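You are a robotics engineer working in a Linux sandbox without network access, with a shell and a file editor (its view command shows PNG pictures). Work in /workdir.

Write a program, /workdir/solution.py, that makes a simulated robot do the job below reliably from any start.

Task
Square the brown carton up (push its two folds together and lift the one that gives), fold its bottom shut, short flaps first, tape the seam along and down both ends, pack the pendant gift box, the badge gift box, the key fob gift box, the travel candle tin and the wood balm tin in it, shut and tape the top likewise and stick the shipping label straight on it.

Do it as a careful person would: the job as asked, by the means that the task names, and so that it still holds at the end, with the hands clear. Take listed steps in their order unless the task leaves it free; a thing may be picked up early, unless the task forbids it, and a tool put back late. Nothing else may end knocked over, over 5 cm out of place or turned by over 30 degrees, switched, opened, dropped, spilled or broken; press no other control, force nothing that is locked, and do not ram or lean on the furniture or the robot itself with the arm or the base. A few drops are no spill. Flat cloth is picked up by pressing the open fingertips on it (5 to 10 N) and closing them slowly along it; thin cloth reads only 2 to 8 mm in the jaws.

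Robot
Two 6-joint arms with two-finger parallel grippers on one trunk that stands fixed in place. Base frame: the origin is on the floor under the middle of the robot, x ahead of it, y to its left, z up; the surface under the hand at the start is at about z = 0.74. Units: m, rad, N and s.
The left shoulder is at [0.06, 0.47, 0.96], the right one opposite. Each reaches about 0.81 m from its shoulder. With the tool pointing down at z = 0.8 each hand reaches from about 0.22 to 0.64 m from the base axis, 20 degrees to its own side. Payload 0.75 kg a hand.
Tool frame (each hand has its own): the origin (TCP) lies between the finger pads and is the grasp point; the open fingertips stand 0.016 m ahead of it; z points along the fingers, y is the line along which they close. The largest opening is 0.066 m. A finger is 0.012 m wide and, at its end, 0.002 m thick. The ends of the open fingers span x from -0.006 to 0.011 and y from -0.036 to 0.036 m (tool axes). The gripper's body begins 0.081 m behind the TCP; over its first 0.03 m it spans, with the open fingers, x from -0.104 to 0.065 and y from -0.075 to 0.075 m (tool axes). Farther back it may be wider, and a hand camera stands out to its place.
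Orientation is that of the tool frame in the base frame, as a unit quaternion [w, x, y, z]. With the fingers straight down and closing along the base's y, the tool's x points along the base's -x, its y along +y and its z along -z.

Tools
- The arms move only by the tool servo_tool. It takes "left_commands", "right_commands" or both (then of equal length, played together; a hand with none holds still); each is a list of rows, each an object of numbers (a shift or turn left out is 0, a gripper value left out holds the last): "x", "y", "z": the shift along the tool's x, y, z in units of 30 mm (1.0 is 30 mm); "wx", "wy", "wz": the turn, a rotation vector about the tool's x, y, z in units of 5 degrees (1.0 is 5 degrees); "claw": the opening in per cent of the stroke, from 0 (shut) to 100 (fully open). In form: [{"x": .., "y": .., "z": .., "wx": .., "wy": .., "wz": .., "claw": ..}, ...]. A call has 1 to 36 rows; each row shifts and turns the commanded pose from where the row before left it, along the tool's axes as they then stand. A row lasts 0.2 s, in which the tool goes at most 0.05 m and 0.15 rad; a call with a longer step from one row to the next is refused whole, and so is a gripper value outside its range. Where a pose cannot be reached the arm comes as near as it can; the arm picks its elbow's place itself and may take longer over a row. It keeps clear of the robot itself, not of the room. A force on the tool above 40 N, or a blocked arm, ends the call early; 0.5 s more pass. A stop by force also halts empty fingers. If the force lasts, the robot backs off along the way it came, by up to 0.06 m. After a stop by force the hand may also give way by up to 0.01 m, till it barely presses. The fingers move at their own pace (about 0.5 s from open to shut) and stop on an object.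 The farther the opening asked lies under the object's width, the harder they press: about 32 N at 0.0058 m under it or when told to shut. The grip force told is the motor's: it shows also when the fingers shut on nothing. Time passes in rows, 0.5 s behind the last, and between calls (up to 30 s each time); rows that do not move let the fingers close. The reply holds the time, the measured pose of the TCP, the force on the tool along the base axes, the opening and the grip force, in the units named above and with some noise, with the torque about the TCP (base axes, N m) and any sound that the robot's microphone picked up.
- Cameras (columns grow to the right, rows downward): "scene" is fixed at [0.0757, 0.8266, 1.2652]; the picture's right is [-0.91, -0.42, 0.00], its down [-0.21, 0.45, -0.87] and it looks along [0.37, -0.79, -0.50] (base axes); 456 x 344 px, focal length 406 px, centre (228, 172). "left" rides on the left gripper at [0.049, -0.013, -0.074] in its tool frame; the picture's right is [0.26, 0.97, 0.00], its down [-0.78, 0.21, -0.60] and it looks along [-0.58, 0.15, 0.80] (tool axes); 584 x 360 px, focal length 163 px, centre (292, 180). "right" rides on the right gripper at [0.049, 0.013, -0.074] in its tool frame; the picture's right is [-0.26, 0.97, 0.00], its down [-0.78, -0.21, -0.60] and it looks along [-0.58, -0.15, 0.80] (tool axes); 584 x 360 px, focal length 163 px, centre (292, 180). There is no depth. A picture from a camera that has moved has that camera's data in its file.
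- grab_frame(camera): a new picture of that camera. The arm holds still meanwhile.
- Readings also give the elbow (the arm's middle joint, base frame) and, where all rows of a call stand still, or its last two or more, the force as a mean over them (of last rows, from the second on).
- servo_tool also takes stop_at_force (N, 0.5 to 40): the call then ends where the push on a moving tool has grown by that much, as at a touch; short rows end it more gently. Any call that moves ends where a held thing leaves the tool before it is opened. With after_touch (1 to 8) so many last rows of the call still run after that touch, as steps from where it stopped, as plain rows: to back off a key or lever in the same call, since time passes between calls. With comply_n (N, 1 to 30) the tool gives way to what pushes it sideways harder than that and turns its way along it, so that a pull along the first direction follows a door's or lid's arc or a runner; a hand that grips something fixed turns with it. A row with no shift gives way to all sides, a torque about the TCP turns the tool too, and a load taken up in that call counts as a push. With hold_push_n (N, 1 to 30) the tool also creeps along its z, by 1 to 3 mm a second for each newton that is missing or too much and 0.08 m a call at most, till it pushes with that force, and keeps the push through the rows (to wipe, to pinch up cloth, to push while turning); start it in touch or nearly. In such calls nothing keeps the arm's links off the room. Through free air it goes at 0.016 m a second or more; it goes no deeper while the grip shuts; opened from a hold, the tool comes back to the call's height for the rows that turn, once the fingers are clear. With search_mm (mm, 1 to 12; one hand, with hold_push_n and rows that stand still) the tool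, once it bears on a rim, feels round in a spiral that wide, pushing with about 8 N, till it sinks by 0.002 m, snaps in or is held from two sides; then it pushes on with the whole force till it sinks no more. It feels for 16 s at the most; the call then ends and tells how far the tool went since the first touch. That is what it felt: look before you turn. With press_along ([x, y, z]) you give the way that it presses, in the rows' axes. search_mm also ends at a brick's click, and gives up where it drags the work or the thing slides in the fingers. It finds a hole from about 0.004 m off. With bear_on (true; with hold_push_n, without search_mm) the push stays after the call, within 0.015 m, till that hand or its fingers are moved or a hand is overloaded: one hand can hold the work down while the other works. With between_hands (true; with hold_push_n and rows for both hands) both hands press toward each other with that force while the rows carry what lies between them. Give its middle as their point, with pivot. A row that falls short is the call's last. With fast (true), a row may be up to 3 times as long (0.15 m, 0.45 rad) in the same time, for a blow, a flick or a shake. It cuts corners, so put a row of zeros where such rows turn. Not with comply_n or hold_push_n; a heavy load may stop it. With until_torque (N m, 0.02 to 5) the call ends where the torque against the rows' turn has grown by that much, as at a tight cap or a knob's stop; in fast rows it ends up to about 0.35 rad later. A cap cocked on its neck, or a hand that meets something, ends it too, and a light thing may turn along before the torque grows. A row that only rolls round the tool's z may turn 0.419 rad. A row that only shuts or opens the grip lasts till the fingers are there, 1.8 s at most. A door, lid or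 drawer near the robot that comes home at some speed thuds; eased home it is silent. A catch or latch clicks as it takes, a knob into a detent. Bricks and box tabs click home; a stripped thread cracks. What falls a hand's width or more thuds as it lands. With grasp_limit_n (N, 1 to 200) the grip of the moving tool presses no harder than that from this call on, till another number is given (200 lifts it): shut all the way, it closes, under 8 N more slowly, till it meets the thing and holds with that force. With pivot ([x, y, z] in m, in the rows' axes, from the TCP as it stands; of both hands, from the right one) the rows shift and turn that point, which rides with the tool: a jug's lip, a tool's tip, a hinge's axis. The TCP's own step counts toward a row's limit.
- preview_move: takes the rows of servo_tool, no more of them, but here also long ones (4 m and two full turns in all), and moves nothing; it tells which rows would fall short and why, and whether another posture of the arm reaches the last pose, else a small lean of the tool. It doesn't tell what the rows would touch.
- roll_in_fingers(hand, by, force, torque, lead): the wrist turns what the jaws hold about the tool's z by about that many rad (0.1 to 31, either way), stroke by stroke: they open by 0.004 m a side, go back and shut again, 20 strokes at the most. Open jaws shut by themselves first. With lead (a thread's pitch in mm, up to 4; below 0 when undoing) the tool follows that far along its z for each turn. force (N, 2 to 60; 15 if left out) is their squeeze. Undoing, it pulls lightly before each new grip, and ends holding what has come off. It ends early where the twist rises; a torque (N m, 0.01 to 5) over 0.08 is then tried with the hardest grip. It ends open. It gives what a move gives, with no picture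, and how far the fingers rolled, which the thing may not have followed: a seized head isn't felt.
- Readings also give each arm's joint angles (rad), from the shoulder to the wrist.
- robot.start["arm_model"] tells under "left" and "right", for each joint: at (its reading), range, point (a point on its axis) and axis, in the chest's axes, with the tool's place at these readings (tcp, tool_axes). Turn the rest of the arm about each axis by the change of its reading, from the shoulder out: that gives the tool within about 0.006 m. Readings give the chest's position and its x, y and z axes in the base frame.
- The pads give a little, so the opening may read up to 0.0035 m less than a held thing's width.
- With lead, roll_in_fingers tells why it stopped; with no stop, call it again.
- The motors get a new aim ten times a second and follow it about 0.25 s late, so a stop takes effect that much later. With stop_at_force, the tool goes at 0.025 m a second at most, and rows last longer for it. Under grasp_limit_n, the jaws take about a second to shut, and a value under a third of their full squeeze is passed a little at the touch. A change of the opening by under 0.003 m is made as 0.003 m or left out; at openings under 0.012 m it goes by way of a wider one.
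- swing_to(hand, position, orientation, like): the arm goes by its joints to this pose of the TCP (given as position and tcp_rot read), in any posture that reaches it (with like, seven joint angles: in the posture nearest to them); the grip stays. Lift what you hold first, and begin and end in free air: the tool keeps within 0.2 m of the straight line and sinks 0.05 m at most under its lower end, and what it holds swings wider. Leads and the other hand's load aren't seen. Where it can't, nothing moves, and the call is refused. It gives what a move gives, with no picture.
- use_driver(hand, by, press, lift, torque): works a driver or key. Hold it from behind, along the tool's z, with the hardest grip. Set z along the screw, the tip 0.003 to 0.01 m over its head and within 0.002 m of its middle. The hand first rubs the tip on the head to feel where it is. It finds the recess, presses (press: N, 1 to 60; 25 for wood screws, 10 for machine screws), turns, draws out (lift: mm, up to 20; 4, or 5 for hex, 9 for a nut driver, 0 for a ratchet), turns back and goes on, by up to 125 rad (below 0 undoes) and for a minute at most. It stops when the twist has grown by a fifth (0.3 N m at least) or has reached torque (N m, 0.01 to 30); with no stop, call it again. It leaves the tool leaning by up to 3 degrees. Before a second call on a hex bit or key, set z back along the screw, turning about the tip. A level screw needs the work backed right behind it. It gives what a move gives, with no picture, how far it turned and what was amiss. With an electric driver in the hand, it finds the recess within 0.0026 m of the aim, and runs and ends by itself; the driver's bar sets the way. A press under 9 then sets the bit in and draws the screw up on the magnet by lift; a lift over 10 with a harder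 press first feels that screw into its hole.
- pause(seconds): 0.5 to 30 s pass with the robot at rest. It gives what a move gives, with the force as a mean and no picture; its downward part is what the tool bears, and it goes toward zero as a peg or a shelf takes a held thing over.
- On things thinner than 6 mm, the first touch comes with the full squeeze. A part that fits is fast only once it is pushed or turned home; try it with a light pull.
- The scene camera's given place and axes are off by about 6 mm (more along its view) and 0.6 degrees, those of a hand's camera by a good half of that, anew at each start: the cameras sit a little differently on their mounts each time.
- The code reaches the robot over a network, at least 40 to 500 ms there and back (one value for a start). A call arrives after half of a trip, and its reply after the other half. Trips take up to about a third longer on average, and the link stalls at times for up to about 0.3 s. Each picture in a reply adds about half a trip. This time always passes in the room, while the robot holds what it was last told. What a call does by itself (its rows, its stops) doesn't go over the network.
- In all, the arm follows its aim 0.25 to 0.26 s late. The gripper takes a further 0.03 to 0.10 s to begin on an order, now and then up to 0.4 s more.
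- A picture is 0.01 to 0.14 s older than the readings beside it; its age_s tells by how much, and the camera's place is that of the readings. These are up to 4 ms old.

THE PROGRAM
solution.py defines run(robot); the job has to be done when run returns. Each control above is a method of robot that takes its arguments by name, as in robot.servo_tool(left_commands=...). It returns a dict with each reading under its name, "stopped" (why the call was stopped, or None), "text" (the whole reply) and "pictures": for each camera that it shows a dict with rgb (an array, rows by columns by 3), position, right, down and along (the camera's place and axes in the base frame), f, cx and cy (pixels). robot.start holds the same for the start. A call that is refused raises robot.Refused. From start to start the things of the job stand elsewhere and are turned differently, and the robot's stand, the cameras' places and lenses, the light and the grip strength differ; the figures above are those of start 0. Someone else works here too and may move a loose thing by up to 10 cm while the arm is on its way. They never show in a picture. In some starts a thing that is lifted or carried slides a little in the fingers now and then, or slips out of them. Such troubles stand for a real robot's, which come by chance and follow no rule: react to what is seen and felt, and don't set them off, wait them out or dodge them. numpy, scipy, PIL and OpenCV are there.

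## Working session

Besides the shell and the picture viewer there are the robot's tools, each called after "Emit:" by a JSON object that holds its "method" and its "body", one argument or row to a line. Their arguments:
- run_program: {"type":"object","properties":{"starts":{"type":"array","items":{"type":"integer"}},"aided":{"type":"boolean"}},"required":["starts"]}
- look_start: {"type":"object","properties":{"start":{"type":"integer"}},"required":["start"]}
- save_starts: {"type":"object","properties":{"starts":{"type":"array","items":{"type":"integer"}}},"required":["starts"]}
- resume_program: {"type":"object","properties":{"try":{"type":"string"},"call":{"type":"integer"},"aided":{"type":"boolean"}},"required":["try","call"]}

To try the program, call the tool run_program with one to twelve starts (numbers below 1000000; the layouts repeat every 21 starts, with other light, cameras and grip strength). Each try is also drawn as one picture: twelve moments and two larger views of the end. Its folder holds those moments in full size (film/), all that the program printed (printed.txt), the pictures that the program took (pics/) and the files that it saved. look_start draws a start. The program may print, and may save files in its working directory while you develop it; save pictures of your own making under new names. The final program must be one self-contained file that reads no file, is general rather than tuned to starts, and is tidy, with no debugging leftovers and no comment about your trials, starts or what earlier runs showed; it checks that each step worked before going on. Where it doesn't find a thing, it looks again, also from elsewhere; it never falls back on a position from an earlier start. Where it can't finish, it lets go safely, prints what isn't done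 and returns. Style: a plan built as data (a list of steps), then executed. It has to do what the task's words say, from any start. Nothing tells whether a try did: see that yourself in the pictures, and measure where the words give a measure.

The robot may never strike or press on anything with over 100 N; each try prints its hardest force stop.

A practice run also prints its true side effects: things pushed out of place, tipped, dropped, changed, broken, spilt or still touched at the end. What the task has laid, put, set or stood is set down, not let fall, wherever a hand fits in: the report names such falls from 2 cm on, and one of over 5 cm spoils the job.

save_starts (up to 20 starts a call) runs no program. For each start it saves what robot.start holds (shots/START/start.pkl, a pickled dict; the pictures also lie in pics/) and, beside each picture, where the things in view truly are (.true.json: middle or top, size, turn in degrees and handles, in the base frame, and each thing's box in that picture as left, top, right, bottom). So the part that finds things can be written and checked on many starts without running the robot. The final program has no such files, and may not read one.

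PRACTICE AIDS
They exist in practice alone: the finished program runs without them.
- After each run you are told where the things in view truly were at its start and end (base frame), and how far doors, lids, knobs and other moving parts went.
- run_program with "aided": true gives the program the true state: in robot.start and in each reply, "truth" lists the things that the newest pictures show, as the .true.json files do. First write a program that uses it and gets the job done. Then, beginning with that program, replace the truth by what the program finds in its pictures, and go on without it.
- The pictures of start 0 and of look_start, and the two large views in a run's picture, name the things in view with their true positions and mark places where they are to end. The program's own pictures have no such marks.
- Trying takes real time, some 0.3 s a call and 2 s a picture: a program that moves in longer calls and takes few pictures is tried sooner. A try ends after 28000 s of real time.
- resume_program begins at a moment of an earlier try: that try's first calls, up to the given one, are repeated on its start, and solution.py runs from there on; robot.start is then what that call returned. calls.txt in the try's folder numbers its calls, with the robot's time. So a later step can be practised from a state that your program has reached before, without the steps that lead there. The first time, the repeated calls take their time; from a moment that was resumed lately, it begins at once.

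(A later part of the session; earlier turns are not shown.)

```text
start 37: the program ran to its end; ended at 1154 s after 733 calls; force stops 0; side effects: none; picture: runs/109_start37/film.png
truly, at the start (base frame, m): brown carton middle [0.425, 0.105, 0.742], turned -90.0 degrees; pendant gift box middle [0.31, 0.295, 0.753], turned -86.0 degrees; brown carton inside top [0.38, 0.105, 0.818], turned -90.0 degrees; badge gift box middle [0.315, 0.39, 0.756], turned -96.0 degrees; key fob gift box middle [0.395, 0.3, 0.751], turned -93.0 degrees; travel candle tin middle [0.405, 0.4, 0.759], turned -90.0 degrees; wood balm tin middle [0.435, -0.39, 0.752], turned -90.0 degrees; shipping label middle [0.54, 0.34, 0.815], turned -90.0 degrees; label feeder middle [0.566, 0.34, 0.777], turned -90.0 degrees; brown carton back bottom flap middle [0.336, -0.045, 0.751], turned to 0.0 degrees (shut 90.0, open 0.0); brown carton back wall middle [0.425, -0.045, 0.751], turned to 178.0 degrees (shut 90.0, open 0.0); brown carton front bottom flap middle [0.336, 0.105, 0.742], turned to 0.0 degrees (shut 90.0, open 0.0); brown carton left bottom flap middle [0.34, 0.14, 0.748], turned to 0.0 degrees (shut 90.0, open 0.0); brown carton left wall middle [0.425, 0.14, 0.748], turned to 2.0 degrees (shut 90.0, open 0.0); brown carton left top flap middle [0.51, 0.14, 0.748], turned to 0.0 degrees (shut 90.0, open 0.0); brown carton back top flap middle [0.514, -0.045, 0.751], turned to 0.0 degrees (shut 90.0, open 0.0)
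truly, at the end (base frame, m): brown carton middle [0.456, -0.02, 0.792], turned -41.0 degrees; shipping label middle [0.428, -0.059, 0.845], turned -130.0 degrees; red tape gun middle [0.473, -0.359, 0.767], turned -6.0 degrees; label feeder middle [0.566, 0.34, 0.777], turned -90.0 degrees; brown carton back wall middle [0.359, -0.14, 0.792], turned to 92.5 degrees (shut 90.0, open 0.0); brown carton back top flap middle [0.384, -0.111, 0.843], turned to 90.3 degrees (shut 90.0, open 0.0); brown carton right wall middle [0.491, -0.154, 0.792], turned to 87.5 degrees (shut 90.0, open 0.0); brown carton back bottom flap middle [0.384, -0.111, 0.742], turned to 90.0 degrees (shut 90.0, open 0.0); brown carton front top flap middle [0.43, -0.049, 0.843], turned to 90.5 degrees (shut 90.0, open 0.0); brown carton left top flap middle [0.353, -0.03, 0.835], turned to 96.9 degrees (shut 90.0, open 0.0)
truly, parts that move: brown carton back bottom flap turns from 90 (shut) to 0 (open) degrees: 0 at the start, 0 to 90.6 on the way, 90 at the end; brown carton back wall turns from 90 (shut) to 0 (open) degrees: 178 at the start, 45 to 178 on the way, 92.5 at the end; brown carton front bottom flap turns from 90 (shut) to 0 (open) degrees: 0 at the start, 0 to 90.5 on the way, 90.2 at the end; brown carton left bottom flap turns from 90 (shut) to 0 (open) degrees: 0 at the start, 0 to 172 on the way, 94.1 at the end; brown carton left wall turns from 90 (shut) to 0 (open) degrees: 2 at the start, 2 to 135 on the way, 87.5 at the end; brown carton left top flap turns from 90 (shut) to 0 (open) degrees: 0 at the start, 0 to 172 on the way, 96.9 at the end; brown carton back top flap turns from 90 (shut) to 0 (open) degrees: 0 at the start, -80.4 to 90.5 on the way, 90.3 at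 the end; brown carton front top flap turns from 90 (shut) to 0 (open) degrees: 0 at the start, -76.8 to 90.5 on the way, 90.5 at the end
 [0] m1.01 m1.01 h5.7 h9.0 h7.2 span 4 m0.92 [1] >> 96  front [0.41, -0.012, 0.742] yaw -4.0 tilt 0 est [412.1 -13.2 742. ] -4.1 77 w 77.2
 z3,1 m0.99 [2] >> 109  c 381,3,866 y-1 e 2,-1,-0 -0.4 w 91.2
 m0.90 [3] >> 128  c 405,-84,866 y46 e 1,-2,-0 0.5 w 88.2 rb 99
 | / / m0.87 [4]R46/f4/g21.8 R26/f4/g21.8 R-0/f3/g21.8 R5/f5/g21.8 R26/f4/g22.1 R43/f4/g22.1  m0.89 [5] m0.98 [6] z3,3 m0.88 [7] z2,3 m0.90 [8] >> 335  c 359,49,792 y-1 e 1,-2,1 -0.3 w 87.5 lb 95
 m0.82 [9]   low 1.00 0 m0.73   shows 0.83 I penda t 0 36,-1,-35 [10]   low 1.00 0 m0.76   shows 0.80 I badge t 0 -37,4,-32 [11]   low 1.00 0 m0.71   shows 0.81 I key f t 0 -26,3,-5 [12]   low 1.07 0 m0.73   shows 0.96 I trave t 0 39,1,-3 [13]   low 0.83 1 m0.77   shows 0.79 I wood  t 0 -21,9,18 [14] >> 481  c 357,50,792 y-2 e 1,0,1 -0.6 w 87.5 lb 94 ft -37 bt -39
 m0.81 [15] >> 500  c 411,-82,792 y46 e 0,-2,0 -0.4 w 87.5 lb 94 ft -37 bt -39 rb 95
 | / / m0.87 [16]R44/f3/g21.8 R26/f4/g21.8 R9/f3/g21.8 R6/f4/g21.8 R25/f4/g21.8 R44/f4/g22.1     # 656 STOP row 1 (right hand): the held thing left the tool; the commanded pose is no
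Could not tape the top: the tape gun has slipped from the hand.
   FAILED at call 659 ['tape:1513', 'lay_strip:1482', 'put_gun_back:1340', 'see_gun:1302']
 >> 660  c 407,-82,792 y49 e -2,-3,1 -1.7 w 87.5 rb 95
 m0.87 m0.93 [17]   feeder 0.96 m0.89   hanging [-2.8  5.4 -0.5 -2.3] 1.00
   hanging [ 0.9 -0.1  0.5 -0.9] 1.00
 [18]   lying [ 0.7 -1.6  0.4] 1.00
 m0.86   lying [ 1.5 -3.3  0.8] 1.00
   L 732  428,-59,845 yaw -130.0 tilt 0 size 76,114,0 z 844,845 feeder 566,340,777 -90.0 tip 351,157,1030 miss 1,-3,-0 F -4,4,-1 g65.6
 [19] >> 733  c 407,-80,792 y49 e 0,-3,1 -0.4 w 87.5

start 38: the program ran to its end; ended at 1316 s after 732 calls; force stops 0; side effects: none; picture: runs/109_start38/film.png
truly, at the start (base frame, m): brown carton middle [0.425, 0.105, 0.742], turned -90.0 degrees; pendant gift box middle [0.31, 0.295, 0.753], turned -86.0 degrees; brown carton inside top [0.38, 0.105, 0.818], turned -90.0 degrees; badge gift box middle [0.315, 0.39, 0.756], turned -96.0 degrees; key fob gift box middle [0.395, 0.3, 0.751], turned -93.0 degrees; travel candle tin middle [0.405, 0.4, 0.759], turned -90.0 degrees; wood balm tin middle [0.435, -0.39, 0.752], turned -90.0 degrees; shipping label middle [0.54, 0.34, 0.815], turned -90.0 degrees; brown carton back bottom flap middle [0.336, -0.045, 0.751], turned to 0.0 degrees (shut 90.0, open 0.0); brown carton front bottom flap middle [0.336, 0.105, 0.742], turned to 0.0 degrees (shut 90.0, open 0.0); brown carton left bottom flap middle [0.34, 0.14, 0.748], turned to 0.0 degrees (shut 90.0, open 0.0); brown carton back wall middle [0.425, -0.045, 0.751], turned to 178.0 degrees (shut 90.0, open 0.0); brown carton left wall middle [0.425, 0.14, 0.748], turned to 2.0 degrees (shut 90.0, open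 0.0); brown carton back top flap middle [0.514, -0.045, 0.751], turned to 0.0 degrees (shut 90.0, open 0.0); brown carton front top flap middle [0.514, 0.105, 0.742], turned to 0.0 degrees (shut 90.0, open 0.0); brown carton left top flap middle [0.51, 0.14, 0.748], turned to 0.0 degrees (shut 90.0, open 0.0)
truly, at the end (base frame, m): brown carton middle [0.451, -0.028, 0.792], turned -46.0 degrees; shipping label middle [0.425, -0.064, 0.845], turned -135.0 degrees; red tape gun middle [0.452, -0.285, 0.769], turned 5.0 degrees; label feeder middle [0.566, 0.34, 0.777], turned -90.0 degrees; brown carton back top flap middle [0.372, -0.113, 0.843], turned to 90.3 degrees (shut 90.0, open 0.0); brown carton back wall middle [0.345, -0.14, 0.792], turned to 92.5 degrees (shut 90.0, open 0.0); brown carton right wall middle [0.476, -0.164, 0.792], turned to 87.5 degrees (shut 90.0, open 0.0); brown carton front top flap middle [0.423, -0.055, 0.843], turned to 90.4 degrees (shut 90.0, open 0.0); brown carton left top flap middle [0.347, -0.03, 0.835], turned to 95.9 degrees (shut 90.0, open 0.0)
truly, parts that move: brown carton back bottom flap turns from 90 (shut) to 0 (open) degrees: 0 at the start, 0 to 90.6 on the way, 90 at the end; brown carton front bottom flap turns from 90 (shut) to 0 (open) degrees: 0 at the start, 0 to 90.5 on the way, 90.2 at the end; brown carton left bottom flap turns from 90 (shut) to 0 (open) degrees: 0 at the start, 0 to 172 on the way, 94.3 at the end; brown carton back wall turns from 90 (shut) to 0 (open) degrees: 178 at the start, 45 to 178 on the way, 92.5 at the end; brown carton left wall turns from 90 (shut) to 0 (open) degrees: 2 at the start, 2 to 135 on the way, 87.5 at the end; brown carton back top flap turns from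 90 (shut) to 0 (open) degrees: 0 at the start, -78.3 to 90.5 on the way, 90.3 at the end; brown carton front top flap turns from 90 (shut) to 0 (open) degrees: 0 at the start, -75.8 to 90.5 on the way, 90.4 at the end; brown carton left top flap turns from 90 (shut) to 0 (open) degrees: 0 at the start, 0 to 172 on the way, 95.9 at the end
 [0] m1.00 m1.00 h7.5 span 2 m0.95 [1] >> 81  front [0.404, -0.015, 0.742] yaw -2.0 tilt 0 est [417.8 -13.1 742. ] -2.2 78 w 78.2
 z3,2 m0.94 [2] >> 96  c 369,-1,866 y0 e 14,1,-0 0.2 w 89.1
    # 104 STOP row 1 (right hand): the held thing left the tool; the commanded pose is no
 m0.94 [3] >> 118  c 394,-87,866 y46 e 11,-9,-0 0.3 w 89.2
 | -11 -10 -8(-4)(-4)(-4) 8 / 11 8 / m0.92 [4]R42/f3/g22.0 R25/f3/g22.0 R14/f1/g22.0 6/f4/g22.6 R6/f4/g23.5 R27/f1/g23.2 42/f4/g23.8 R43/f4/g24.6  m0.90 [5] m0.92 m0.90 [6] z2,1 m0.93 [7] z2,2 m0.81 [8] >> 338  c 347,45,792 y-1 e 13,3,1 -0.7 w 87.5 lb 95
 m0.85 [9]   low 0.92 0 m0.73   shows 0.80 I penda t 0 31,-1,-35 [10]   low 0.61 0 m0.77   shows 0.88 I badge t 0 -35,-2,-32 [11]   low 0.69 0 m0.75   shows 0.77 I key f t 0 -31,-2,-5 [12]   low 1.00 0 m0.74   shows 0.96 I trave t 0 39,-2,-3 [13]   low 0.90 0 m0.78   shows 0.73 I wood  t 0 -21,0,18 [14] >> 484  c 347,42,792 y-1 e 12,4,1 -0.9 w 87.5 lb 95 ft -37 bt -39
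 m0.84 [15] >> 503  c 399,-83,792 y45 e 10,-10,0 -0.6 w 87.5 lb 94 lt 96 ft -37 bt -38 rb 95 rt 96
 | / / m0.88 [16]R45/f1/g21.7 R25/f3/g21.7 R11/f2/g21.7 6/f4/g22.3 R8/f4/g22.6 R24/f5/g23.2 R44/f3/g23.2  m0.92 [17]   feeder 0.95 m0.92   hanging [-1.   3.  -0.3 -3.4] 1.00
   hanging [ 2.   0.9  0.6 -4.7] 1.00
 [18]   lying [ 4.4 -0.1  0.6] 1.00
 m0.88   lying [ 4.6 -2.   0.9] 1.00
   L 731  425,-64,845 yaw -135.0 tilt 0 size 76,114,0 z 844,845 feeder 566,340,777 -90.0 tip 350,158,1030 miss 0,-2,-0 F -3,2,0 g66.1
 [19] >> 732  c 398,-84,792 y45 e 11,-9,1 -0.8 w 87.5 lt 96 rt 96

start 39: the program ran to its end; ended at 1174 s after 731 calls; force stops 0; side effects: none; picture: runs/109_start39/film.png
truly, at the start (base frame, m): brown carton middle [0.425, 0.105, 0.742], turned -90.0 degrees; pendant gift box middle [0.31, 0.295, 0.753], turned -86.0 degrees; brown carton inside top [0.38, 0.105, 0.818], turned -90.0 degrees; badge gift box middle [0.315, 0.39, 0.756], turned -96.0 degrees; key fob gift box middle [0.395, 0.3, 0.751], turned -93.0 degrees; travel candle tin middle [0.405, 0.4, 0.759], turned -90.0 degrees; wood balm tin middle [0.435, -0.39, 0.752], turned -90.0 degrees; shipping label middle [0.54, 0.34, 0.815], turned -90.0 degrees; brown carton back bottom flap middle [0.336, -0.045, 0.751], turned to 0.0 degrees (shut 90.0, open 0.0); brown carton back wall middle [0.425, -0.045, 0.751], turned to 178.0 degrees (shut 90.0, open 0.0); brown carton front bottom flap middle [0.336, 0.105, 0.742], turned to 0.0 degrees (shut 90.0, open 0.0); brown carton left bottom flap middle [0.34, 0.14, 0.748], turned to 0.0 degrees (shut 90.0, open 0.0); label feeder middle [0.566, 0.34, 0.777], turned -90.0 degrees; brown carton left wall middle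 [0.425, 0.14, 0.748], turned to 2.0 degrees (shut 90.0, open 0.0); brown carton back top flap middle [0.514, -0.045, 0.751], turned to 0.0 degrees (shut 90.0, open 0.0); brown carton front top flap middle [0.514, 0.105, 0.742], turned to 0.0 degrees (shut 90.0, open 0.0)
truly, at the end (base frame, m): brown carton middle [0.46, -0.028, 0.792], turned -43.0 degrees; shipping label middle [0.434, -0.065, 0.845], turned -131.0 degrees; red tape gun middle [0.449, -0.28, 0.769], turned 5.0 degrees; label feeder middle [0.566, 0.34, 0.777], turned -90.0 degrees; brown carton back wall middle [0.36, -0.145, 0.792], turned to 92.4 degrees (shut 90.0, open 0.0); brown carton back top flap middle [0.386, -0.117, 0.843], turned to 90.3 degrees (shut 90.0, open 0.0); brown carton right wall middle [0.492, -0.163, 0.792], turned to 87.6 degrees (shut 90.0, open 0.0); brown carton front top flap middle [0.434, -0.056, 0.843], turned to 90.5 degrees (shut 90.0, open 0.0); brown carton left top flap middle [0.357, -0.036, 0.835], turned to 96.9 degrees (shut 90.0, open 0.0)
truly, parts that move: brown carton back bottom flap turns from 90 (shut) to 0 (open) degrees: 0 at the start, 0 to 90.5 on the way, 90 at the end; brown carton back wall turns from 90 (shut) to 0 (open) degrees: 178 at the start, 45 to 178 on the way, 92.4 at the end; brown carton front bottom flap turns from 90 (shut) to 0 (open) degrees: 0 at the start, 0 to 90.5 on the way, 90.2 at the end; brown carton left bottom flap turns from 90 (shut) to 0 (open) degrees: 0 at the start, 0 to 172 on the way, 92.9 at the end; brown carton left wall turns from 90 (shut) to 0 (open) degrees: 2 at the start, 2 to 135 on the way, 87.6 at the end; brown carton back top flap turns from 90 (shut) to 0 (open) degrees: 0 at the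 start, -81.1 to 90.5 on the way, 90.3 at the end; brown carton front top flap turns from 90 (shut) to 0 (open) degrees: 0 at the start, -76.3 to 90.5 on the way, 90.5 at the end; brown carton left top flap turns from 90 (shut) to 0 (open) degrees: 0 at the start, 0 to 172 on the way, 96.9 at the end
 [0] m1.00 m1.00 h7.7 span 2 m0.94 [1] >> 75  front [0.419, -0.017, 0.742] yaw -4.0 tilt 0 est [415.5 -13.6 742. ] -4.3 76 w 76.1
 z1,3 m0.98 [2] >> 90  c 386,-2,866 y-1 e -4,3,-0 0.2 w 88.9
 m0.96 [3] >> 109  c 411,-89,866 y47 e -1,5,-0 0.8 w 88.4 lb 96
 | 8(3) -9 -11 -9(-3)(-3) / / m0.93 [4]R43/f3/g21.8 R24/f3/g21.8 R7/f4/g21.8 R6/f5/g22.3 R25/f4/g22.5 R43/f5/g23.1  m0.88 [5] m0.90 [6] z1,2 m0.86 [7] z1,2 m0.85 [8] >> 317  c 368,44,792 y-1 e -4,3,1 -0.7 w 87.6 lb 93
 m0.84 [9]   low 1.00 0 m0.76   shows 0.79 I penda t 0 36,-4,-35 [10]    # MOVED badge gif 357 315,390,756 -96.0 -> 358 293,405,756 -95.0
    # MOVED badge gif 358 293,405,756 -95.0 -> 359 270,421,756 -94.0
   low 0.00 0Could not pack the badge gift box: the badge gift box has been moved.
   FAILED at call 363 ['pack:1591', 'pick:1574']
 >> 364  c 367,43,792 y-1 e -5,1,1 -0.7 w 87.6 lb 93 ft -38 bt -40
 m0.83   low 1.05 0 m0.75   shows 0.88 I badge t 0 -34,-1,-32 [11]   low 0.93 2 m0.76   shows 0.76 I key f t 0 -30,2,-5 [12]   low 1.03 0 m0.73   shows 0.94 I trave t 0 40,-1,-3 [13]   low 0.77 0 m0.85   shows 0.74 I wood  t 0 -19,7,18 [14] >> 493  c 367,42,792 y-1 e -5,5,1 -0.7 w 87.6 lb 93 ft -38 bt -40
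    # 501 STOP row 1 (left hand): the held thing left the tool; the commanded pose is now
 m0.87 [15] >> 515  c 414,-87,792 y46 e -0,5,1 -1.0 w 87.6 ft -38 bt -40 rb 94
 | / / m0.83 [16]R43/f3/g21.8 R27/f3/g22.1 R9/f2/g22.1 R5/f5/g22.3 R24/f4/g22.5 R43/f4/g22.5  m0.82 [17]   feeder 0.95 m0.91   hanging [ 1.   2.9 -0.2 -2.9] 1.00
   hanging [-0.8 -0.3  0.4 -3. ] 0.84
 [18]   lying [1.4 0.1 0.7] 1.00
 m0.84   lying [ 1.7 -2.1  1.3] 1.00
   L 730  434,-65,845 yaw -131.0 tilt 0 size 76,114,0 z 844,845 feeder 566,340,777 -90.0 tip 350,157,1030 miss -0,-2,0 F -3,3,-1 g65.7
 [19] >> 731  c 410,-87,792 y48 e -0,5,1 -0.7 w 87.6

start 44: the program ran to its end; ended at 1282 s after 823 calls; force stops 0; side effects: none; picture: runs/109_start44/film.png
truly, at the start (base frame, m): brown carton middle [0.48, 0.103, 0.742], turned -115.0 degrees; pendant gift box middle [0.355, 0.309, 0.753], turned -100.0 degrees; brown carton inside top [0.44, 0.122, 0.818], turned -115.0 degrees; badge gift box middle [0.441, 0.414, 0.756], turned -115.0 degrees; key fob gift box middle [0.484, 0.3, 0.751], turned -106.0 degrees; travel candle tin middle [0.577, 0.385, 0.759], turned -77.0 degrees; wood balm tin middle [0.595, -0.412, 0.752], turned -123.0 degrees; shipping label middle [0.675, 0.254, 0.815], turned -87.0 degrees; brown carton back bottom flap middle [0.336, 0.005, 0.751], turned to 0.0 degrees (shut 90.0, open 0.0); brown carton back wall middle [0.416, -0.033, 0.751], turned to 178.0 degrees (shut 90.0, open 0.0); brown carton back top flap middle [0.496, -0.071, 0.751], turned to 0.0 degrees (shut 90.0, open 0.0); brown carton front bottom flap middle [0.4, 0.141, 0.742], turned to 0.0 degrees (shut 90.0, open 0.0); brown carton left bottom flap middle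 [0.419, 0.171, 0.748], turned to 0.0 degrees (shut 90.0, open 0.0); brown carton left wall middle [0.496, 0.135, 0.748], turned to 2.0 degrees (shut 90.0, open 0.0); brown carton front top flap middle [0.561, 0.065, 0.742], turned to 0.0 degrees (shut 90.0, open 0.0); brown carton left top flap middle [0.572, 0.098, 0.748], turned to 0.0 degrees (shut 90.0, open 0.0)
truly, at the end (base frame, m): brown carton middle [0.46, -0.031, 0.792], turned -44.0 degrees; shipping label middle [0.673, 0.257, 0.815], turned -88.0 degrees; red tape gun middle [0.498, -0.287, 0.769], turned 5.0 degrees; brown carton back top flap middle [0.384, -0.118, 0.843], turned to 90.4 degrees (shut 90.0, open 0.0); brown carton back wall middle [0.357, -0.145, 0.792], turned to 92.5 degrees (shut 90.0, open 0.0); brown carton right wall middle [0.489, -0.166, 0.792], turned to 87.5 degrees (shut 90.0, open 0.0); brown carton front top flap middle [0.433, -0.058, 0.843], turned to 90.5 degrees (shut 90.0, open 0.0)
truly, parts that move: brown carton back bottom flap turns from 90 (shut) to 0 (open) degrees: 0 at the start, 0 to 90.5 on the way, 90 at the end; brown carton back wall turns from 90 (shut) to 0 (open) degrees: 178 at the start, 45 to 178 on the way, 92.5 at the end; brown carton back top flap turns from 90 (shut) to 0 (open) degrees: 0 at the start, -79.3 to 90.5 on the way, 90.4 at the end; brown carton front bottom flap turns from 90 (shut) to 0 (open) degrees: 0 at the start, 0 to 90.5 on the way, 90.2 at the end; brown carton left bottom flap turns from 90 (shut) to 0 (open) degrees: 0 at the start, 0 to 172 on the way, 93.8 at the end; brown carton left wall turns from 90 (shut) to 0 (open) degrees: 2 at the start, 2 to 135 on the way, 87.5 at the end; brown carton front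 top flap turns from 90 (shut) to 0 (open) degrees: 0 at the start, -74.9 to 90.5 on the way, 90.5 at the end; brown carton left top flap turns from 90 (shut) to 0 (open) degrees: 0 at the start, 0 to 172 on the way, 96.3 at the end
 [0] m1.00 m1.00 h5.1 h9.0 h5.8 h6.6 span 2 m0.91 [1] >> 101  front [0.416, -0.016, 0.742] yaw -5.0 tilt 0 est [416.  -13.1 742. ] -5.2 78 w 78.2
 z2,0 m1.06 [2] >> 116  c 381,-3,866 y-1 e -1,2,-0 0.1 w 89.0
 m0.92 [3] >> 135  c 408,-88,866 y47 e 1,2,-0 0.7 w 88.8
 | -8 -8(-3)(-3) / 9 / m0.91 [4]R42/f4/g21.8 R28/f1/g21.8 R4/f4/g21.8 R7/f5/g21.9 R24/f4/g22.1 R43/f3/g22.1  m0.86 [5] m0.87 [6] z-0,1 m0.90 [7] z-1,-0 m0.93 [8] >> 343  c 362,43,792 y-0 e -2,2,1 -0.5 w 87.6 lb 94
 m0.83 [9]   low 0.96 0 m0.76   shows 0.79 I penda t 0 31,-3,-35 [10]   low 0.75 0 m0.76   shows 0.84 I badge t 0 -35,-5,-32 [11]    # MOVED key fob g 407 484,300,751 -106.0 -> 408 444,347,751 -106.0
   low 0.00 0Could not pack the key fob gift box: the key fob gift box has been moved.
   FAILED at call 412 ['pack:1591', 'pick:1574']
 >> 413  c 359,41,792 y-1 e -1,1,1 -0.7 w 87.6 lb 94 ft -36 bt -39
 m0.86   low 0.72 0 m0.74   shows 0.75 I key f t 0 -26,-2,-5 [12]   low 1.03 1 m0.74   shows 0.95 I trave t 0 42,-2,-3 [13]   low 0.93 0 m0.84   shows 0.77 I wood  t 0 -20,4,18 [14] >> 508  c 359,40,792 y-1 e -0,1,1 -1.0 w 87.6 lb 94 ft -36 bt -39
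 m0.81 [15] >> 527  c 411,-86,792 y47 e -0,1,0 -0.8 w 87.6 lb 94 lt 96 ft -36 bt -39 rb 95
 | / / m0.86 [16]R43/f4/g21.9 R27/f3/g21.9 R13/f2/g21.9 R8/f4/g21.9 R24/f4/g21.9 R44/f3/g21.9  m0.88 [17]   feeder 0.86 m0.86   hanging [-1.6  3.9  0.2 -0.5] 0.31
Could not lay the label on: the label is not in the hand.
   FAILED at call 719 ['lay_label:1717', 'aim_label:1688']
 >> 720  c 408,-88,792 y47 e 0,1,1 0.4 w 87.5 lt 96
 m0.87   feeder 0.75 m0.89   hanging [-0.4  3.   0.1 -3.9] 0.55
   hanging [-2.8  3.7 -0.7 -0.6] 0.33
Could not lay the label on: the label is not in the hand.
   FAILED at call 766 ['lay_label:1717', 'aim_label:1688']
 >> 767  c 408,-88,792 y47 e 0,1,1 0.4 w 87.5 lt 96
 m0.88   feeder 0.77 m0.87   hanging [-1.1  2.4 -0.4 -0.3] 0.17
Could not lay the label on: the label is not in the hand.
   FAILED at call 805 ['lay_label:1717', 'aim_label:1688']
 >> 806  c 408,-88,792 y47 e -0,-0,1 0.1 w 87.5 lt 96
GAVE UP

start 41: the program ran to its end; ended at 1356 s after 714 calls; force stops 0; side effects: none; picture: runs/109_start41/film.png
truly, at the start (base frame, m): brown carton middle [0.425, 0.105, 0.742], turned -90.0 degrees; pendant gift box middle [0.31, 0.295, 0.753], turned -86.0 degrees; brown carton inside top [0.38, 0.105, 0.818], turned -90.0 degrees; badge gift box middle [0.315, 0.39, 0.756], turned -96.0 degrees; key fob gift box middle [0.395, 0.3, 0.751], turned -93.0 degrees; travel candle tin middle [0.405, 0.4, 0.759], turned -90.0 degrees; shipping label middle [0.54, 0.34, 0.815], turned -90.0 degrees; brown carton back bottom flap middle [0.336, -0.045, 0.751], turned to 0.0 degrees (shut 90.0, open 0.0); brown carton front bottom flap middle [0.336, 0.105, 0.742], turned to 0.0 degrees (shut 90.0, open 0.0); brown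 carton back wall middle [0.425, -0.045, 0.751], turned to 178.0 degrees (shut 90.0, open 0.0); brown carton left bottom flap middle [0.34, 0.14, 0.748], turned to 0.0 degrees (shut 90.0, open 0.0); brown carton left wall middle [0.425, 0.14, 0.748], turned to 2.0 degrees (shut 90.0, open 0.0); label feeder middle [0.566, 0.34, 0.777], turned -90.0 degrees; brown carton back top flap middle [0.514, -0.045, 0.751], turned to 0.0 degrees (shut 90.0, open 0.0); brown carton front top flap middle [0.514, 0.105, 0.742], turned to 0.0 degrees (shut 90.0, open 0.0); brown carton left top flap middle [0.51, 0.14, 0.748], turned to 0.0 degrees (shut 90.0, open 0.0)
truly, at the end (base frame, m): brown carton middle [0.457, -0.031, 0.792], turned -44.0 degrees; shipping label middle [0.43, -0.068, 0.845], turned -133.0 degrees; red tape gun middle [0.454, -0.284, 0.769], turned 5.0 degrees; label feeder middle [0.566, 0.34, 0.777], turned -90.0 degrees; brown carton back top flap middle [0.382, -0.119, 0.843], turned to 90.3 degrees (shut 90.0, open 0.0); brown carton back wall middle [0.356, -0.146, 0.792], turned to 92.6 degrees (shut 90.0, open 0.0); brown carton right top flap middle [0.459, -0.141, 0.835], turned to 96.5 degrees (shut 90.0, open 0.0); brown carton right wall middle [0.488, -0.166, 0.792], turned to 87.4 degrees (shut 90.0, open 0.0); brown carton front top flap middle [0.431, -0.058, 0.843], turned to 90.5 degrees (shut 90.0, open 0.0); brown carton left top flap middle [0.354, -0.037, 0.835], turned to 96.8 degrees (shut 90.0, open 0.0)
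truly, parts that move: brown carton back bottom flap turns from 90 (shut) to 0 (open) degrees: 0 at the start, 0 to 90.5 on the way, 90 at the end; brown carton front bottom flap turns from 90 (shut) to 0 (open) degrees: 0 at the start, 0 to 90.5 on the way, 90.2 at the end; brown carton back wall turns from 90 (shut) to 0 (open) degrees: 178 at the start, 45 to 178 on the way, 92.6 at the end; brown carton left bottom flap turns from 90 (shut) to 0 (open) degrees: 0 at the start, 0 to 172 on the way, 94.1 at the end; brown carton left wall turns from 90 (shut) to 0 (open) degrees: 2 at the start, 2 to 135 on the way, 87.4 at the end; brown carton back top flap turns from 90 (shut) to 0 (open) degrees: 0 at the start, -79.3 to 90.5 on the way, 90.3 at the end; brown carton front top flap turns from 90 (shut) to 0 (open) degrees: 0 at the start, -76.8 to 90.5 on the way, 90.5 at the end; brown carton left top flap turns from 90 (shut) to 0 (open) degrees: 0 at the start, 0 to 172 on the way, 96.8 at the end
 [0] m0.96 m0.95 m0.95 h7.1 span 3 m0.93 [1] >> 86  front [0.416, -0.018, 0.742] yaw -3.0 tilt 0 est [418.8 -13.7 742. ] -2.9 79 w 79.5
 z3,2 m1.02 [2] >> 101  c 380,-3,866 y-0 e 3,3,-0 0.4 w 89.5
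 m0.95 [3] >> 120  c 405,-88,866 y46 e 5,0,-0 0.4 w 89.4
 | / / m0.96 [4]R43/f4/g21.8 R24/f4/g21.8 R7/f4/g21.8 R6/f5/g22.0 R25/f3/g22.0 R44/f4/g22.0  m0.88 [5] m0.94 m0.95 [6] z4,3 m0.87 [7] z1,3 m0.82 [8] >> 330  c 362,43,792 y-1 e 1,3,1 -0.5 w 87.5 lb 94
 m0.86 [9]   low 0.97 0 m0.79   shows 0.81 I penda t 0 34,-5,-35 [10]   low 0.54 0 m0.78   shows 0.89 I badge t 0 -36,-1,-32 [11]   low 0.66 4 m0.76   shows 0.80 I key f t 0 -30,-2,-5 [12]   low 1.00 1 m0.80   shows 0.94 I trave t 0 36,-4,-3 [13]   low 0.87 1 m0.82   shows 0.80 I wood  t 0 -21,6,18 [14] >> 482  c 361,41,792 y-1 e 1,4,1 -0.6 w 87.5 lb 94 ft -38 bt -40
 m0.92 [15] >> 501  c 410,-88,792 y46 e 4,0,0 -0.1 w 87.5 lb 94 ft -38 bt -39 rb 94
 | / / m0.90 [16]R44/f2/g21.8 R30/f2/g21.8 R8/f3/g21.8 R13/f1/g21.8 R25/f5/g21.9 R48/f1/g21.9  m0.90 [17]   feeder 0.91 m0.97   hanging [-0.7  1.4 -0.2 -4.4] 1.00
 [18]   lying [ 1.2 -0.  -0. ] 1.00
 m0.84   lying [ 2.1 -2.9  0.4] 1.00
   L 713  430,-68,845 yaw -133.0 tilt 0 size 76,114,0 z 844,845 feeder 566,340,777 -90.0 tip 351,158,1029 miss 1,-1,-1 F -5,3,-1 g66.0
 [19] >> 714  c 406,-89,792 y47 e 5,1,1 -0.6 w 87.4 rt 96
```

```bash
cd /workdir; ls; ls w w/src; wc -l w/src/*; cat w/mk.py
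```

```text
pics
runs
shots
solution.py
start0
w
w:
a.png
b.png
base.py
bot.py
c.png
c1.py
c2.py
c3.py
c4.py
c5.py
c6.py
c7.py
c8.py
c9.py
camfit.pkl
dabs.py
dev.py
dry.py
g.py
gunseq.py
lg.py
lib.py
mc.py
mk.py
mk.sh
mont.py
r.py
rect.py
rep.py
s1.py
s2.py
s3.py
seq.py
sq.py
src
stiff.py
t1.py
t2.py
t3.py
t4.py
td.py
truth.py
v.py
vis.py

w/src:
1_geometry.py
2_vision.py
3_things.py
4_calibration.py
5_motion.py
6_setup.py
7_carton.py
8_taping.py
8a_packing.py
8b_label.py
9_plan.py
  177 w/src/1_geometry.py
  227 w/src/2_vision.py
  139 w/src/3_things.py
   50 w/src/4_calibration.py
  219 w/src/5_motion.py
  246 w/src/6_setup.py
  208 w/src/7_carton.py
  249 w/src/8_taping.py
  102 w/src/8a_packing.py
  120 w/src/8b_label.py
   77 w/src/9_plan.py
 1814 total
"""mk.py LAST [run state first] < extra"""
import sys,glob,zlib,base64,pickle,os
src=''.join(open(f).read() for f in sorted(glob.glob('/workdir/w/src/*.py')))
if sys.argv[1]=='final': open('/workdir/solution.py','w').write(src);sys.exit()
last=int(sys.argv[1]);state='';first=0
if len(sys.argv)>2:
    d=f'/workdir/runs/{sys.argv[2]}';b=open(f'{d}/state_{sys.argv[3]}.pkl','rb').read();state=base64.b64encode(zlib.compress(b)).decode()
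    first=int(sys.argv[4] if len(sys.argv)>4 else sys.argv[3]) if (len(sys.argv)>4 or sys.argv[3].isdigit()) else 99;print('resume',os.path.basename(d),'call',pickle.loads(b)[0])
extra='' if sys.stdin.isatty() else sys.stdin.read()
s=src+open('/workdir/w/dev.py').read()+f'STATE={state!r};FIRST={first};LAST={last}\n'+extra
compile(s,'s','exec');open('/workdir/solution.py','w').write(s)
```

```bash
cd /workdir; cat w/src/8b_label.py; cat w/src/9_plan.py
```

```text
# ---------------------------------------------------------------- the label

NIP, NIP_TILT = vec(0, -0.041, 0), 25
# How far the fingertips are ahead of their place at the flat label, and above it, while it peels off or rolls on.
PEEL = [(0.001, 0.008), (0.002, 0.02), (0.007, 0.035), (0.013, 0.048), (0.019, 0.058), (0.019, 0.075)]
# The label as it hangs from the fingertips, in level axes.
DROOP = [(-0.0145, 0.007), (0.02, -0.009), (0.036, -0.02), (0.079, -0.057)]
HANGING = Shape("white", [(np.array([(x, y, z) for y, z in pair for x in (-LABEL_HALF[0], LABEL_HALF[0])]),
                           [(0, 1), (0, 2), (1, 3), (2, 3)]) for pair in zip(DROOP, DROOP[1:])], 0.004)


def nipping(label, ahead=0, above=0):
    """The stage with one left finger under the label's free end and the other on it."""
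    return {"left": tip(NIP + vec(0, ahead, above), pointing(vec(0, cos(NIP_TILT), -sin(NIP_TILT)), X)).moved(label)}


def pressing(label, x, y, above=0, force=0):
    """The stage with the right fingertips on a point of the label, or over it."""
    return {"right": tip(apply(label, vec(x, y, above)), tilted(label @ axes(-Y, -X, -Z), -90, 32), -Z * force)}


def slide_out(job, label):
    """Open the left hand a little and draw it from under the label."""
    job.rig.move(nipping(label, 0.003, 0.012), claw=20, grasp_limit_n=200)
    job.put_back.clear()
    job.rig.move(nipping(label, -0.035, 0.012), step=0.003)
    job.rig.move(nipping(label, -0.06, 0.15))


def return_label(job, label):
    job.rig.nudge(left=Z * 0.08)
    job.rig.travel(nipping(label, 0, 0.14))
    job.rig.move(*[nipping(label, *point) for point in reversed(PEEL)], step=0.005)
    slide_out(job, label)


def take_label(job):
    """Take the label by the end that stands out from the feeder, and peel it off."""
    rig = job.rig
    label = approach(job, "left", LABEL,
                     lambda pose: tip(apply(pose, vec(0, -0.05, 0.08)), homeward("left", shift(place(pose)) @ DOWN, 30)))
    rig.travel({"left": REST})
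    rig.swing("left", rig.arms["left"].solve(nipping(label, -0.03, 0.13)["left"].pose, -vec(*REST)))
    rig.move(nipping(label, -0.04, 0.06))
    share, label = LABEL.match(rig.look("left"), label); print("   feeder %.2f" % share, end="")
    if share < 0.6:
        raise Trouble("the label is not where it is expected")
    rig.move(nipping(label, -0.035), claw=45)
    rig.settle("left")
    rig.move(nipping(label), nipping(label, 0.001, 0.005), step=0.008)
    rig.settle("left")
    rig.grip("left", 0, limit=15)
    job.put_back["left"] = partial(return_label, label=label)
    rig.move(*[nipping(label, *point) for point in PEEL], step=0.005)
    rig.move(nipping(label, 0, 0.14))


def aim_label(job, label):
    """Bring the hanging label over its place; returns the frame that the fingers have to go by for that."""
    rig, aim, hover = job.rig, label, label @ shift(NIP + vec(0, *PEEL[-1]))
    rig.travel(nipping(label, 0, 0.14))
    rig.travel(pressing(label, 0, 0.1, 0.07), claw=100)
    for _ in range(4):
        rig.move(nipping(aim, *PEEL[-1]))
        rig.settle("left")
        result = fit_world([rig.look("right")], [HANGING], lambda x: shift(x[3] * Z) @ slide(hover, x), (0.012, 0.012, 8, 0.004))
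        print("   hanging", result.x * vec(1e3, 1e3, 1, 1e3), "%.2f" % result.share)
        if result.share < 0.55:
            raise Trouble("the label is not in the hand")
        if norm(result.x[:2]) < 0.003 and abs(result.x[2]) < 1:
            break
        aim = hover @ inv(slide(hover, result.x)) @ aim
    return aim


def see_label(job, expected):
    """Where the label lies on the carton."""
    job.rig.move(pressing(expected, 0, 0.07, 0.08), claw=100)
    result = fit_world([job.rig.look("right")], [PAPER], lambda x: slide(expected, x), (0.012, 0.012, 6))
    print("   lying", result.x * vec(1e3, 1e3, 1), "%.2f" % result.share)
    if result.share < 0.6:
        raise Trouble("the label does not lie flat on the carton")
    return slide(expected, result.x)


def press(job, label, points):
    job.rig.move(pressing(label, *points[0], 0.02), claw=0)
    job.rig.move(*[pressing(label, *point, above, force) for point in points
                   for above, force in ((0.005, 0), (0, 0), (0, 8), (0, 8), (0, 0), (0.005, 0))], step=0.012)


def lay_label(job, berth):
    """Roll the label on from its far end, and hold it down while the finger under it slides out."""
    rig = job.rig
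    take_label(job)
    track(job, ("right", "scene"))
    label = job.carton.deck() @ berth
    aim = aim_label(job, label)
    rig.move(*[nipping(aim, *point) for point in reversed(PEEL)], step=0.004)
    press(job, label, [(0, 0.045), (0, 0.025)])
    rig.move(pressing(label, 0, 0.005, 0.005), pressing(label, 0, 0.005), pressing(label, 0, 0.005, 0, 8), step=0.008)
    slide_out(job, aim)
    rig.move(pressing(label, 0, 0.005), pressing(label, 0, 0.005, 0.02), step=0.008)
    rig.swing("left", vec(*REST))


def press_label(job, berth):
    """Press the label down all over, from the middle outward."""
    label = see_label(job, job.carton.deck() @ berth)
    columns = zip((0.0095, -0.0095, -0.0285, 0.0285), (1, -1, 1, -1))
    press(job, label, [(x, way * y) for x, way in columns for y in np.linspace(0.0475, -0.0475, 6)])
    job.rig.move(pressing(label, 0, 0, 0.08))
    watch(job)
    track(job)
    on_top = inv(job.carton.deck()) @ see_label(job, job.carton.deck() @ berth); lab(job, "right")
    job.rig.travel(dict.fromkeys(HANDS, REST))
    if abs(wrap(heading(on_top[:3, 0]), 180)) > 5 or (abs(apply(on_top, PAPER.corners)) > (0.082, END, 1)).any():
        raise Trouble("the label does not lie straight on the top")


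# ---------------------------------------------------------------- the plan

BOTTOM_UP, TOP_UP = (level(0.41, -0.085, height, 47) for height in (STANDING, SEATED))
LABEL_PLACE = level(0.031, 0, TOP, 180)
PLAN = [
    ("look round and calibrate the arms", survey),
    ("square the carton up", square_up),
    ("stand it bottom up", roll, 0, 90, (-0.035, 0.032, 0.008), level(0.385, 0, STANDING), -Z),
    ("fold the bottom's short flaps", fold_short_flaps, BOTTOM_UP),
    ("fold the bottom's long flaps", fold_long_flaps, BOTTOM_UP),
    ("tape the bottom", tape),
    ("turn the carton straight", slew, level(0.41, 0, STANDING)),
    ("lay it on its side", roll, 90, 0, (-0.035, 0.028, 0), level(0.345, 0.02, ON_ITS_SIDE), X),
    ("stand it on its bottom", roll, 9, -81, (0.026, 0.034, 0), level(0.36, 0.045, SEATED), Z),
    ("open the top wide", spread_long_flaps),
    ("pack the pendant gift box", pack, PENDANT, level(0.036, 0, FLOOR)),
    ("pack the badge gift box", pack, BADGE, level(-0.036, 0, FLOOR, 180)),
    ("pack the key fob gift box", pack, KEY_FOB, level(-0.028, 0, FLOOR + 2 * BADGE.height, 180)),
    ("pack the travel candle tin", pack, CANDLE, level(0.04, 0, FLOOR + 2 * PENDANT.height)),
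    ("pack the wood balm tin", pack, BALM, level(-0.019, 0.004, FLOOR + 2 * (BADGE.height + KEY_FOB.height), 90)),
    ("fold the top's short flaps", fold_short_flaps, TOP_UP),
    ("fold the top's long flaps", fold_long_flaps, TOP_UP),
    ("tape the top", tape),
    ("lay the label on", lay_label, LABEL_PLACE),
    ("press the label down", press_label, LABEL_PLACE),
]


def withdraw(job, hand):
    """Open a hand where it is, lift it clear of the work and bring it to rest."""
    rig = job.rig
    rig.arms[hand].weight = 0
    rig.swing(hand, rig.joints(hand))
    rig.grip(hand, 100)
    with suppress(Trouble):
        rig.nudge(**{hand: along(rig.goal(hand).pose, -0.015 * Z)})
        while rig.goal(hand).pose[2, 3] < 1:
            rig.nudge(**{hand: 0.04 * Z})
    rig.swing(hand, vec(*REST))


def let_go(job):
    """Put back what the hands hold, and bring them clear; a hand that holds nothing goes first."""
    put_back = dict(job.put_back)
    for hand in sorted(HANDS, key=lambda hand: hand in put_back):
        with suppress(Trouble, job.rig.robot.Refused):
            if hand in put_back:
                put_back[hand](job)
        with suppress(Trouble, job.rig.robot.Refused):
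            withdraw(job, hand)
    job.put_back.clear()


def carry_out(job, name, action, *arguments):
    """Try a step up to three times; tells whether it worked."""
    for attempt in range(3):
        try:
            if attempt and job.carton is not None and job.carton.squared > 30:
                watch(job)
                track(job, squared=3, flaps=(8, 0))
            action(job, *arguments)
            return True
        except (Trouble, job.rig.robot.Refused) as why:
            print(f"Could not {name}: {why}."); failed(job, why)
            let_go(job)
    return False


def run(robot):
    job = Job(robot)
    for number, step in enumerate(PLAN):
        if not carry_out(job, *step):
            print("Not done:", "; ".join(name for name, *_ in PLAN[number:]))
            return
    print("The carton is packed, taped and labelled.")
```

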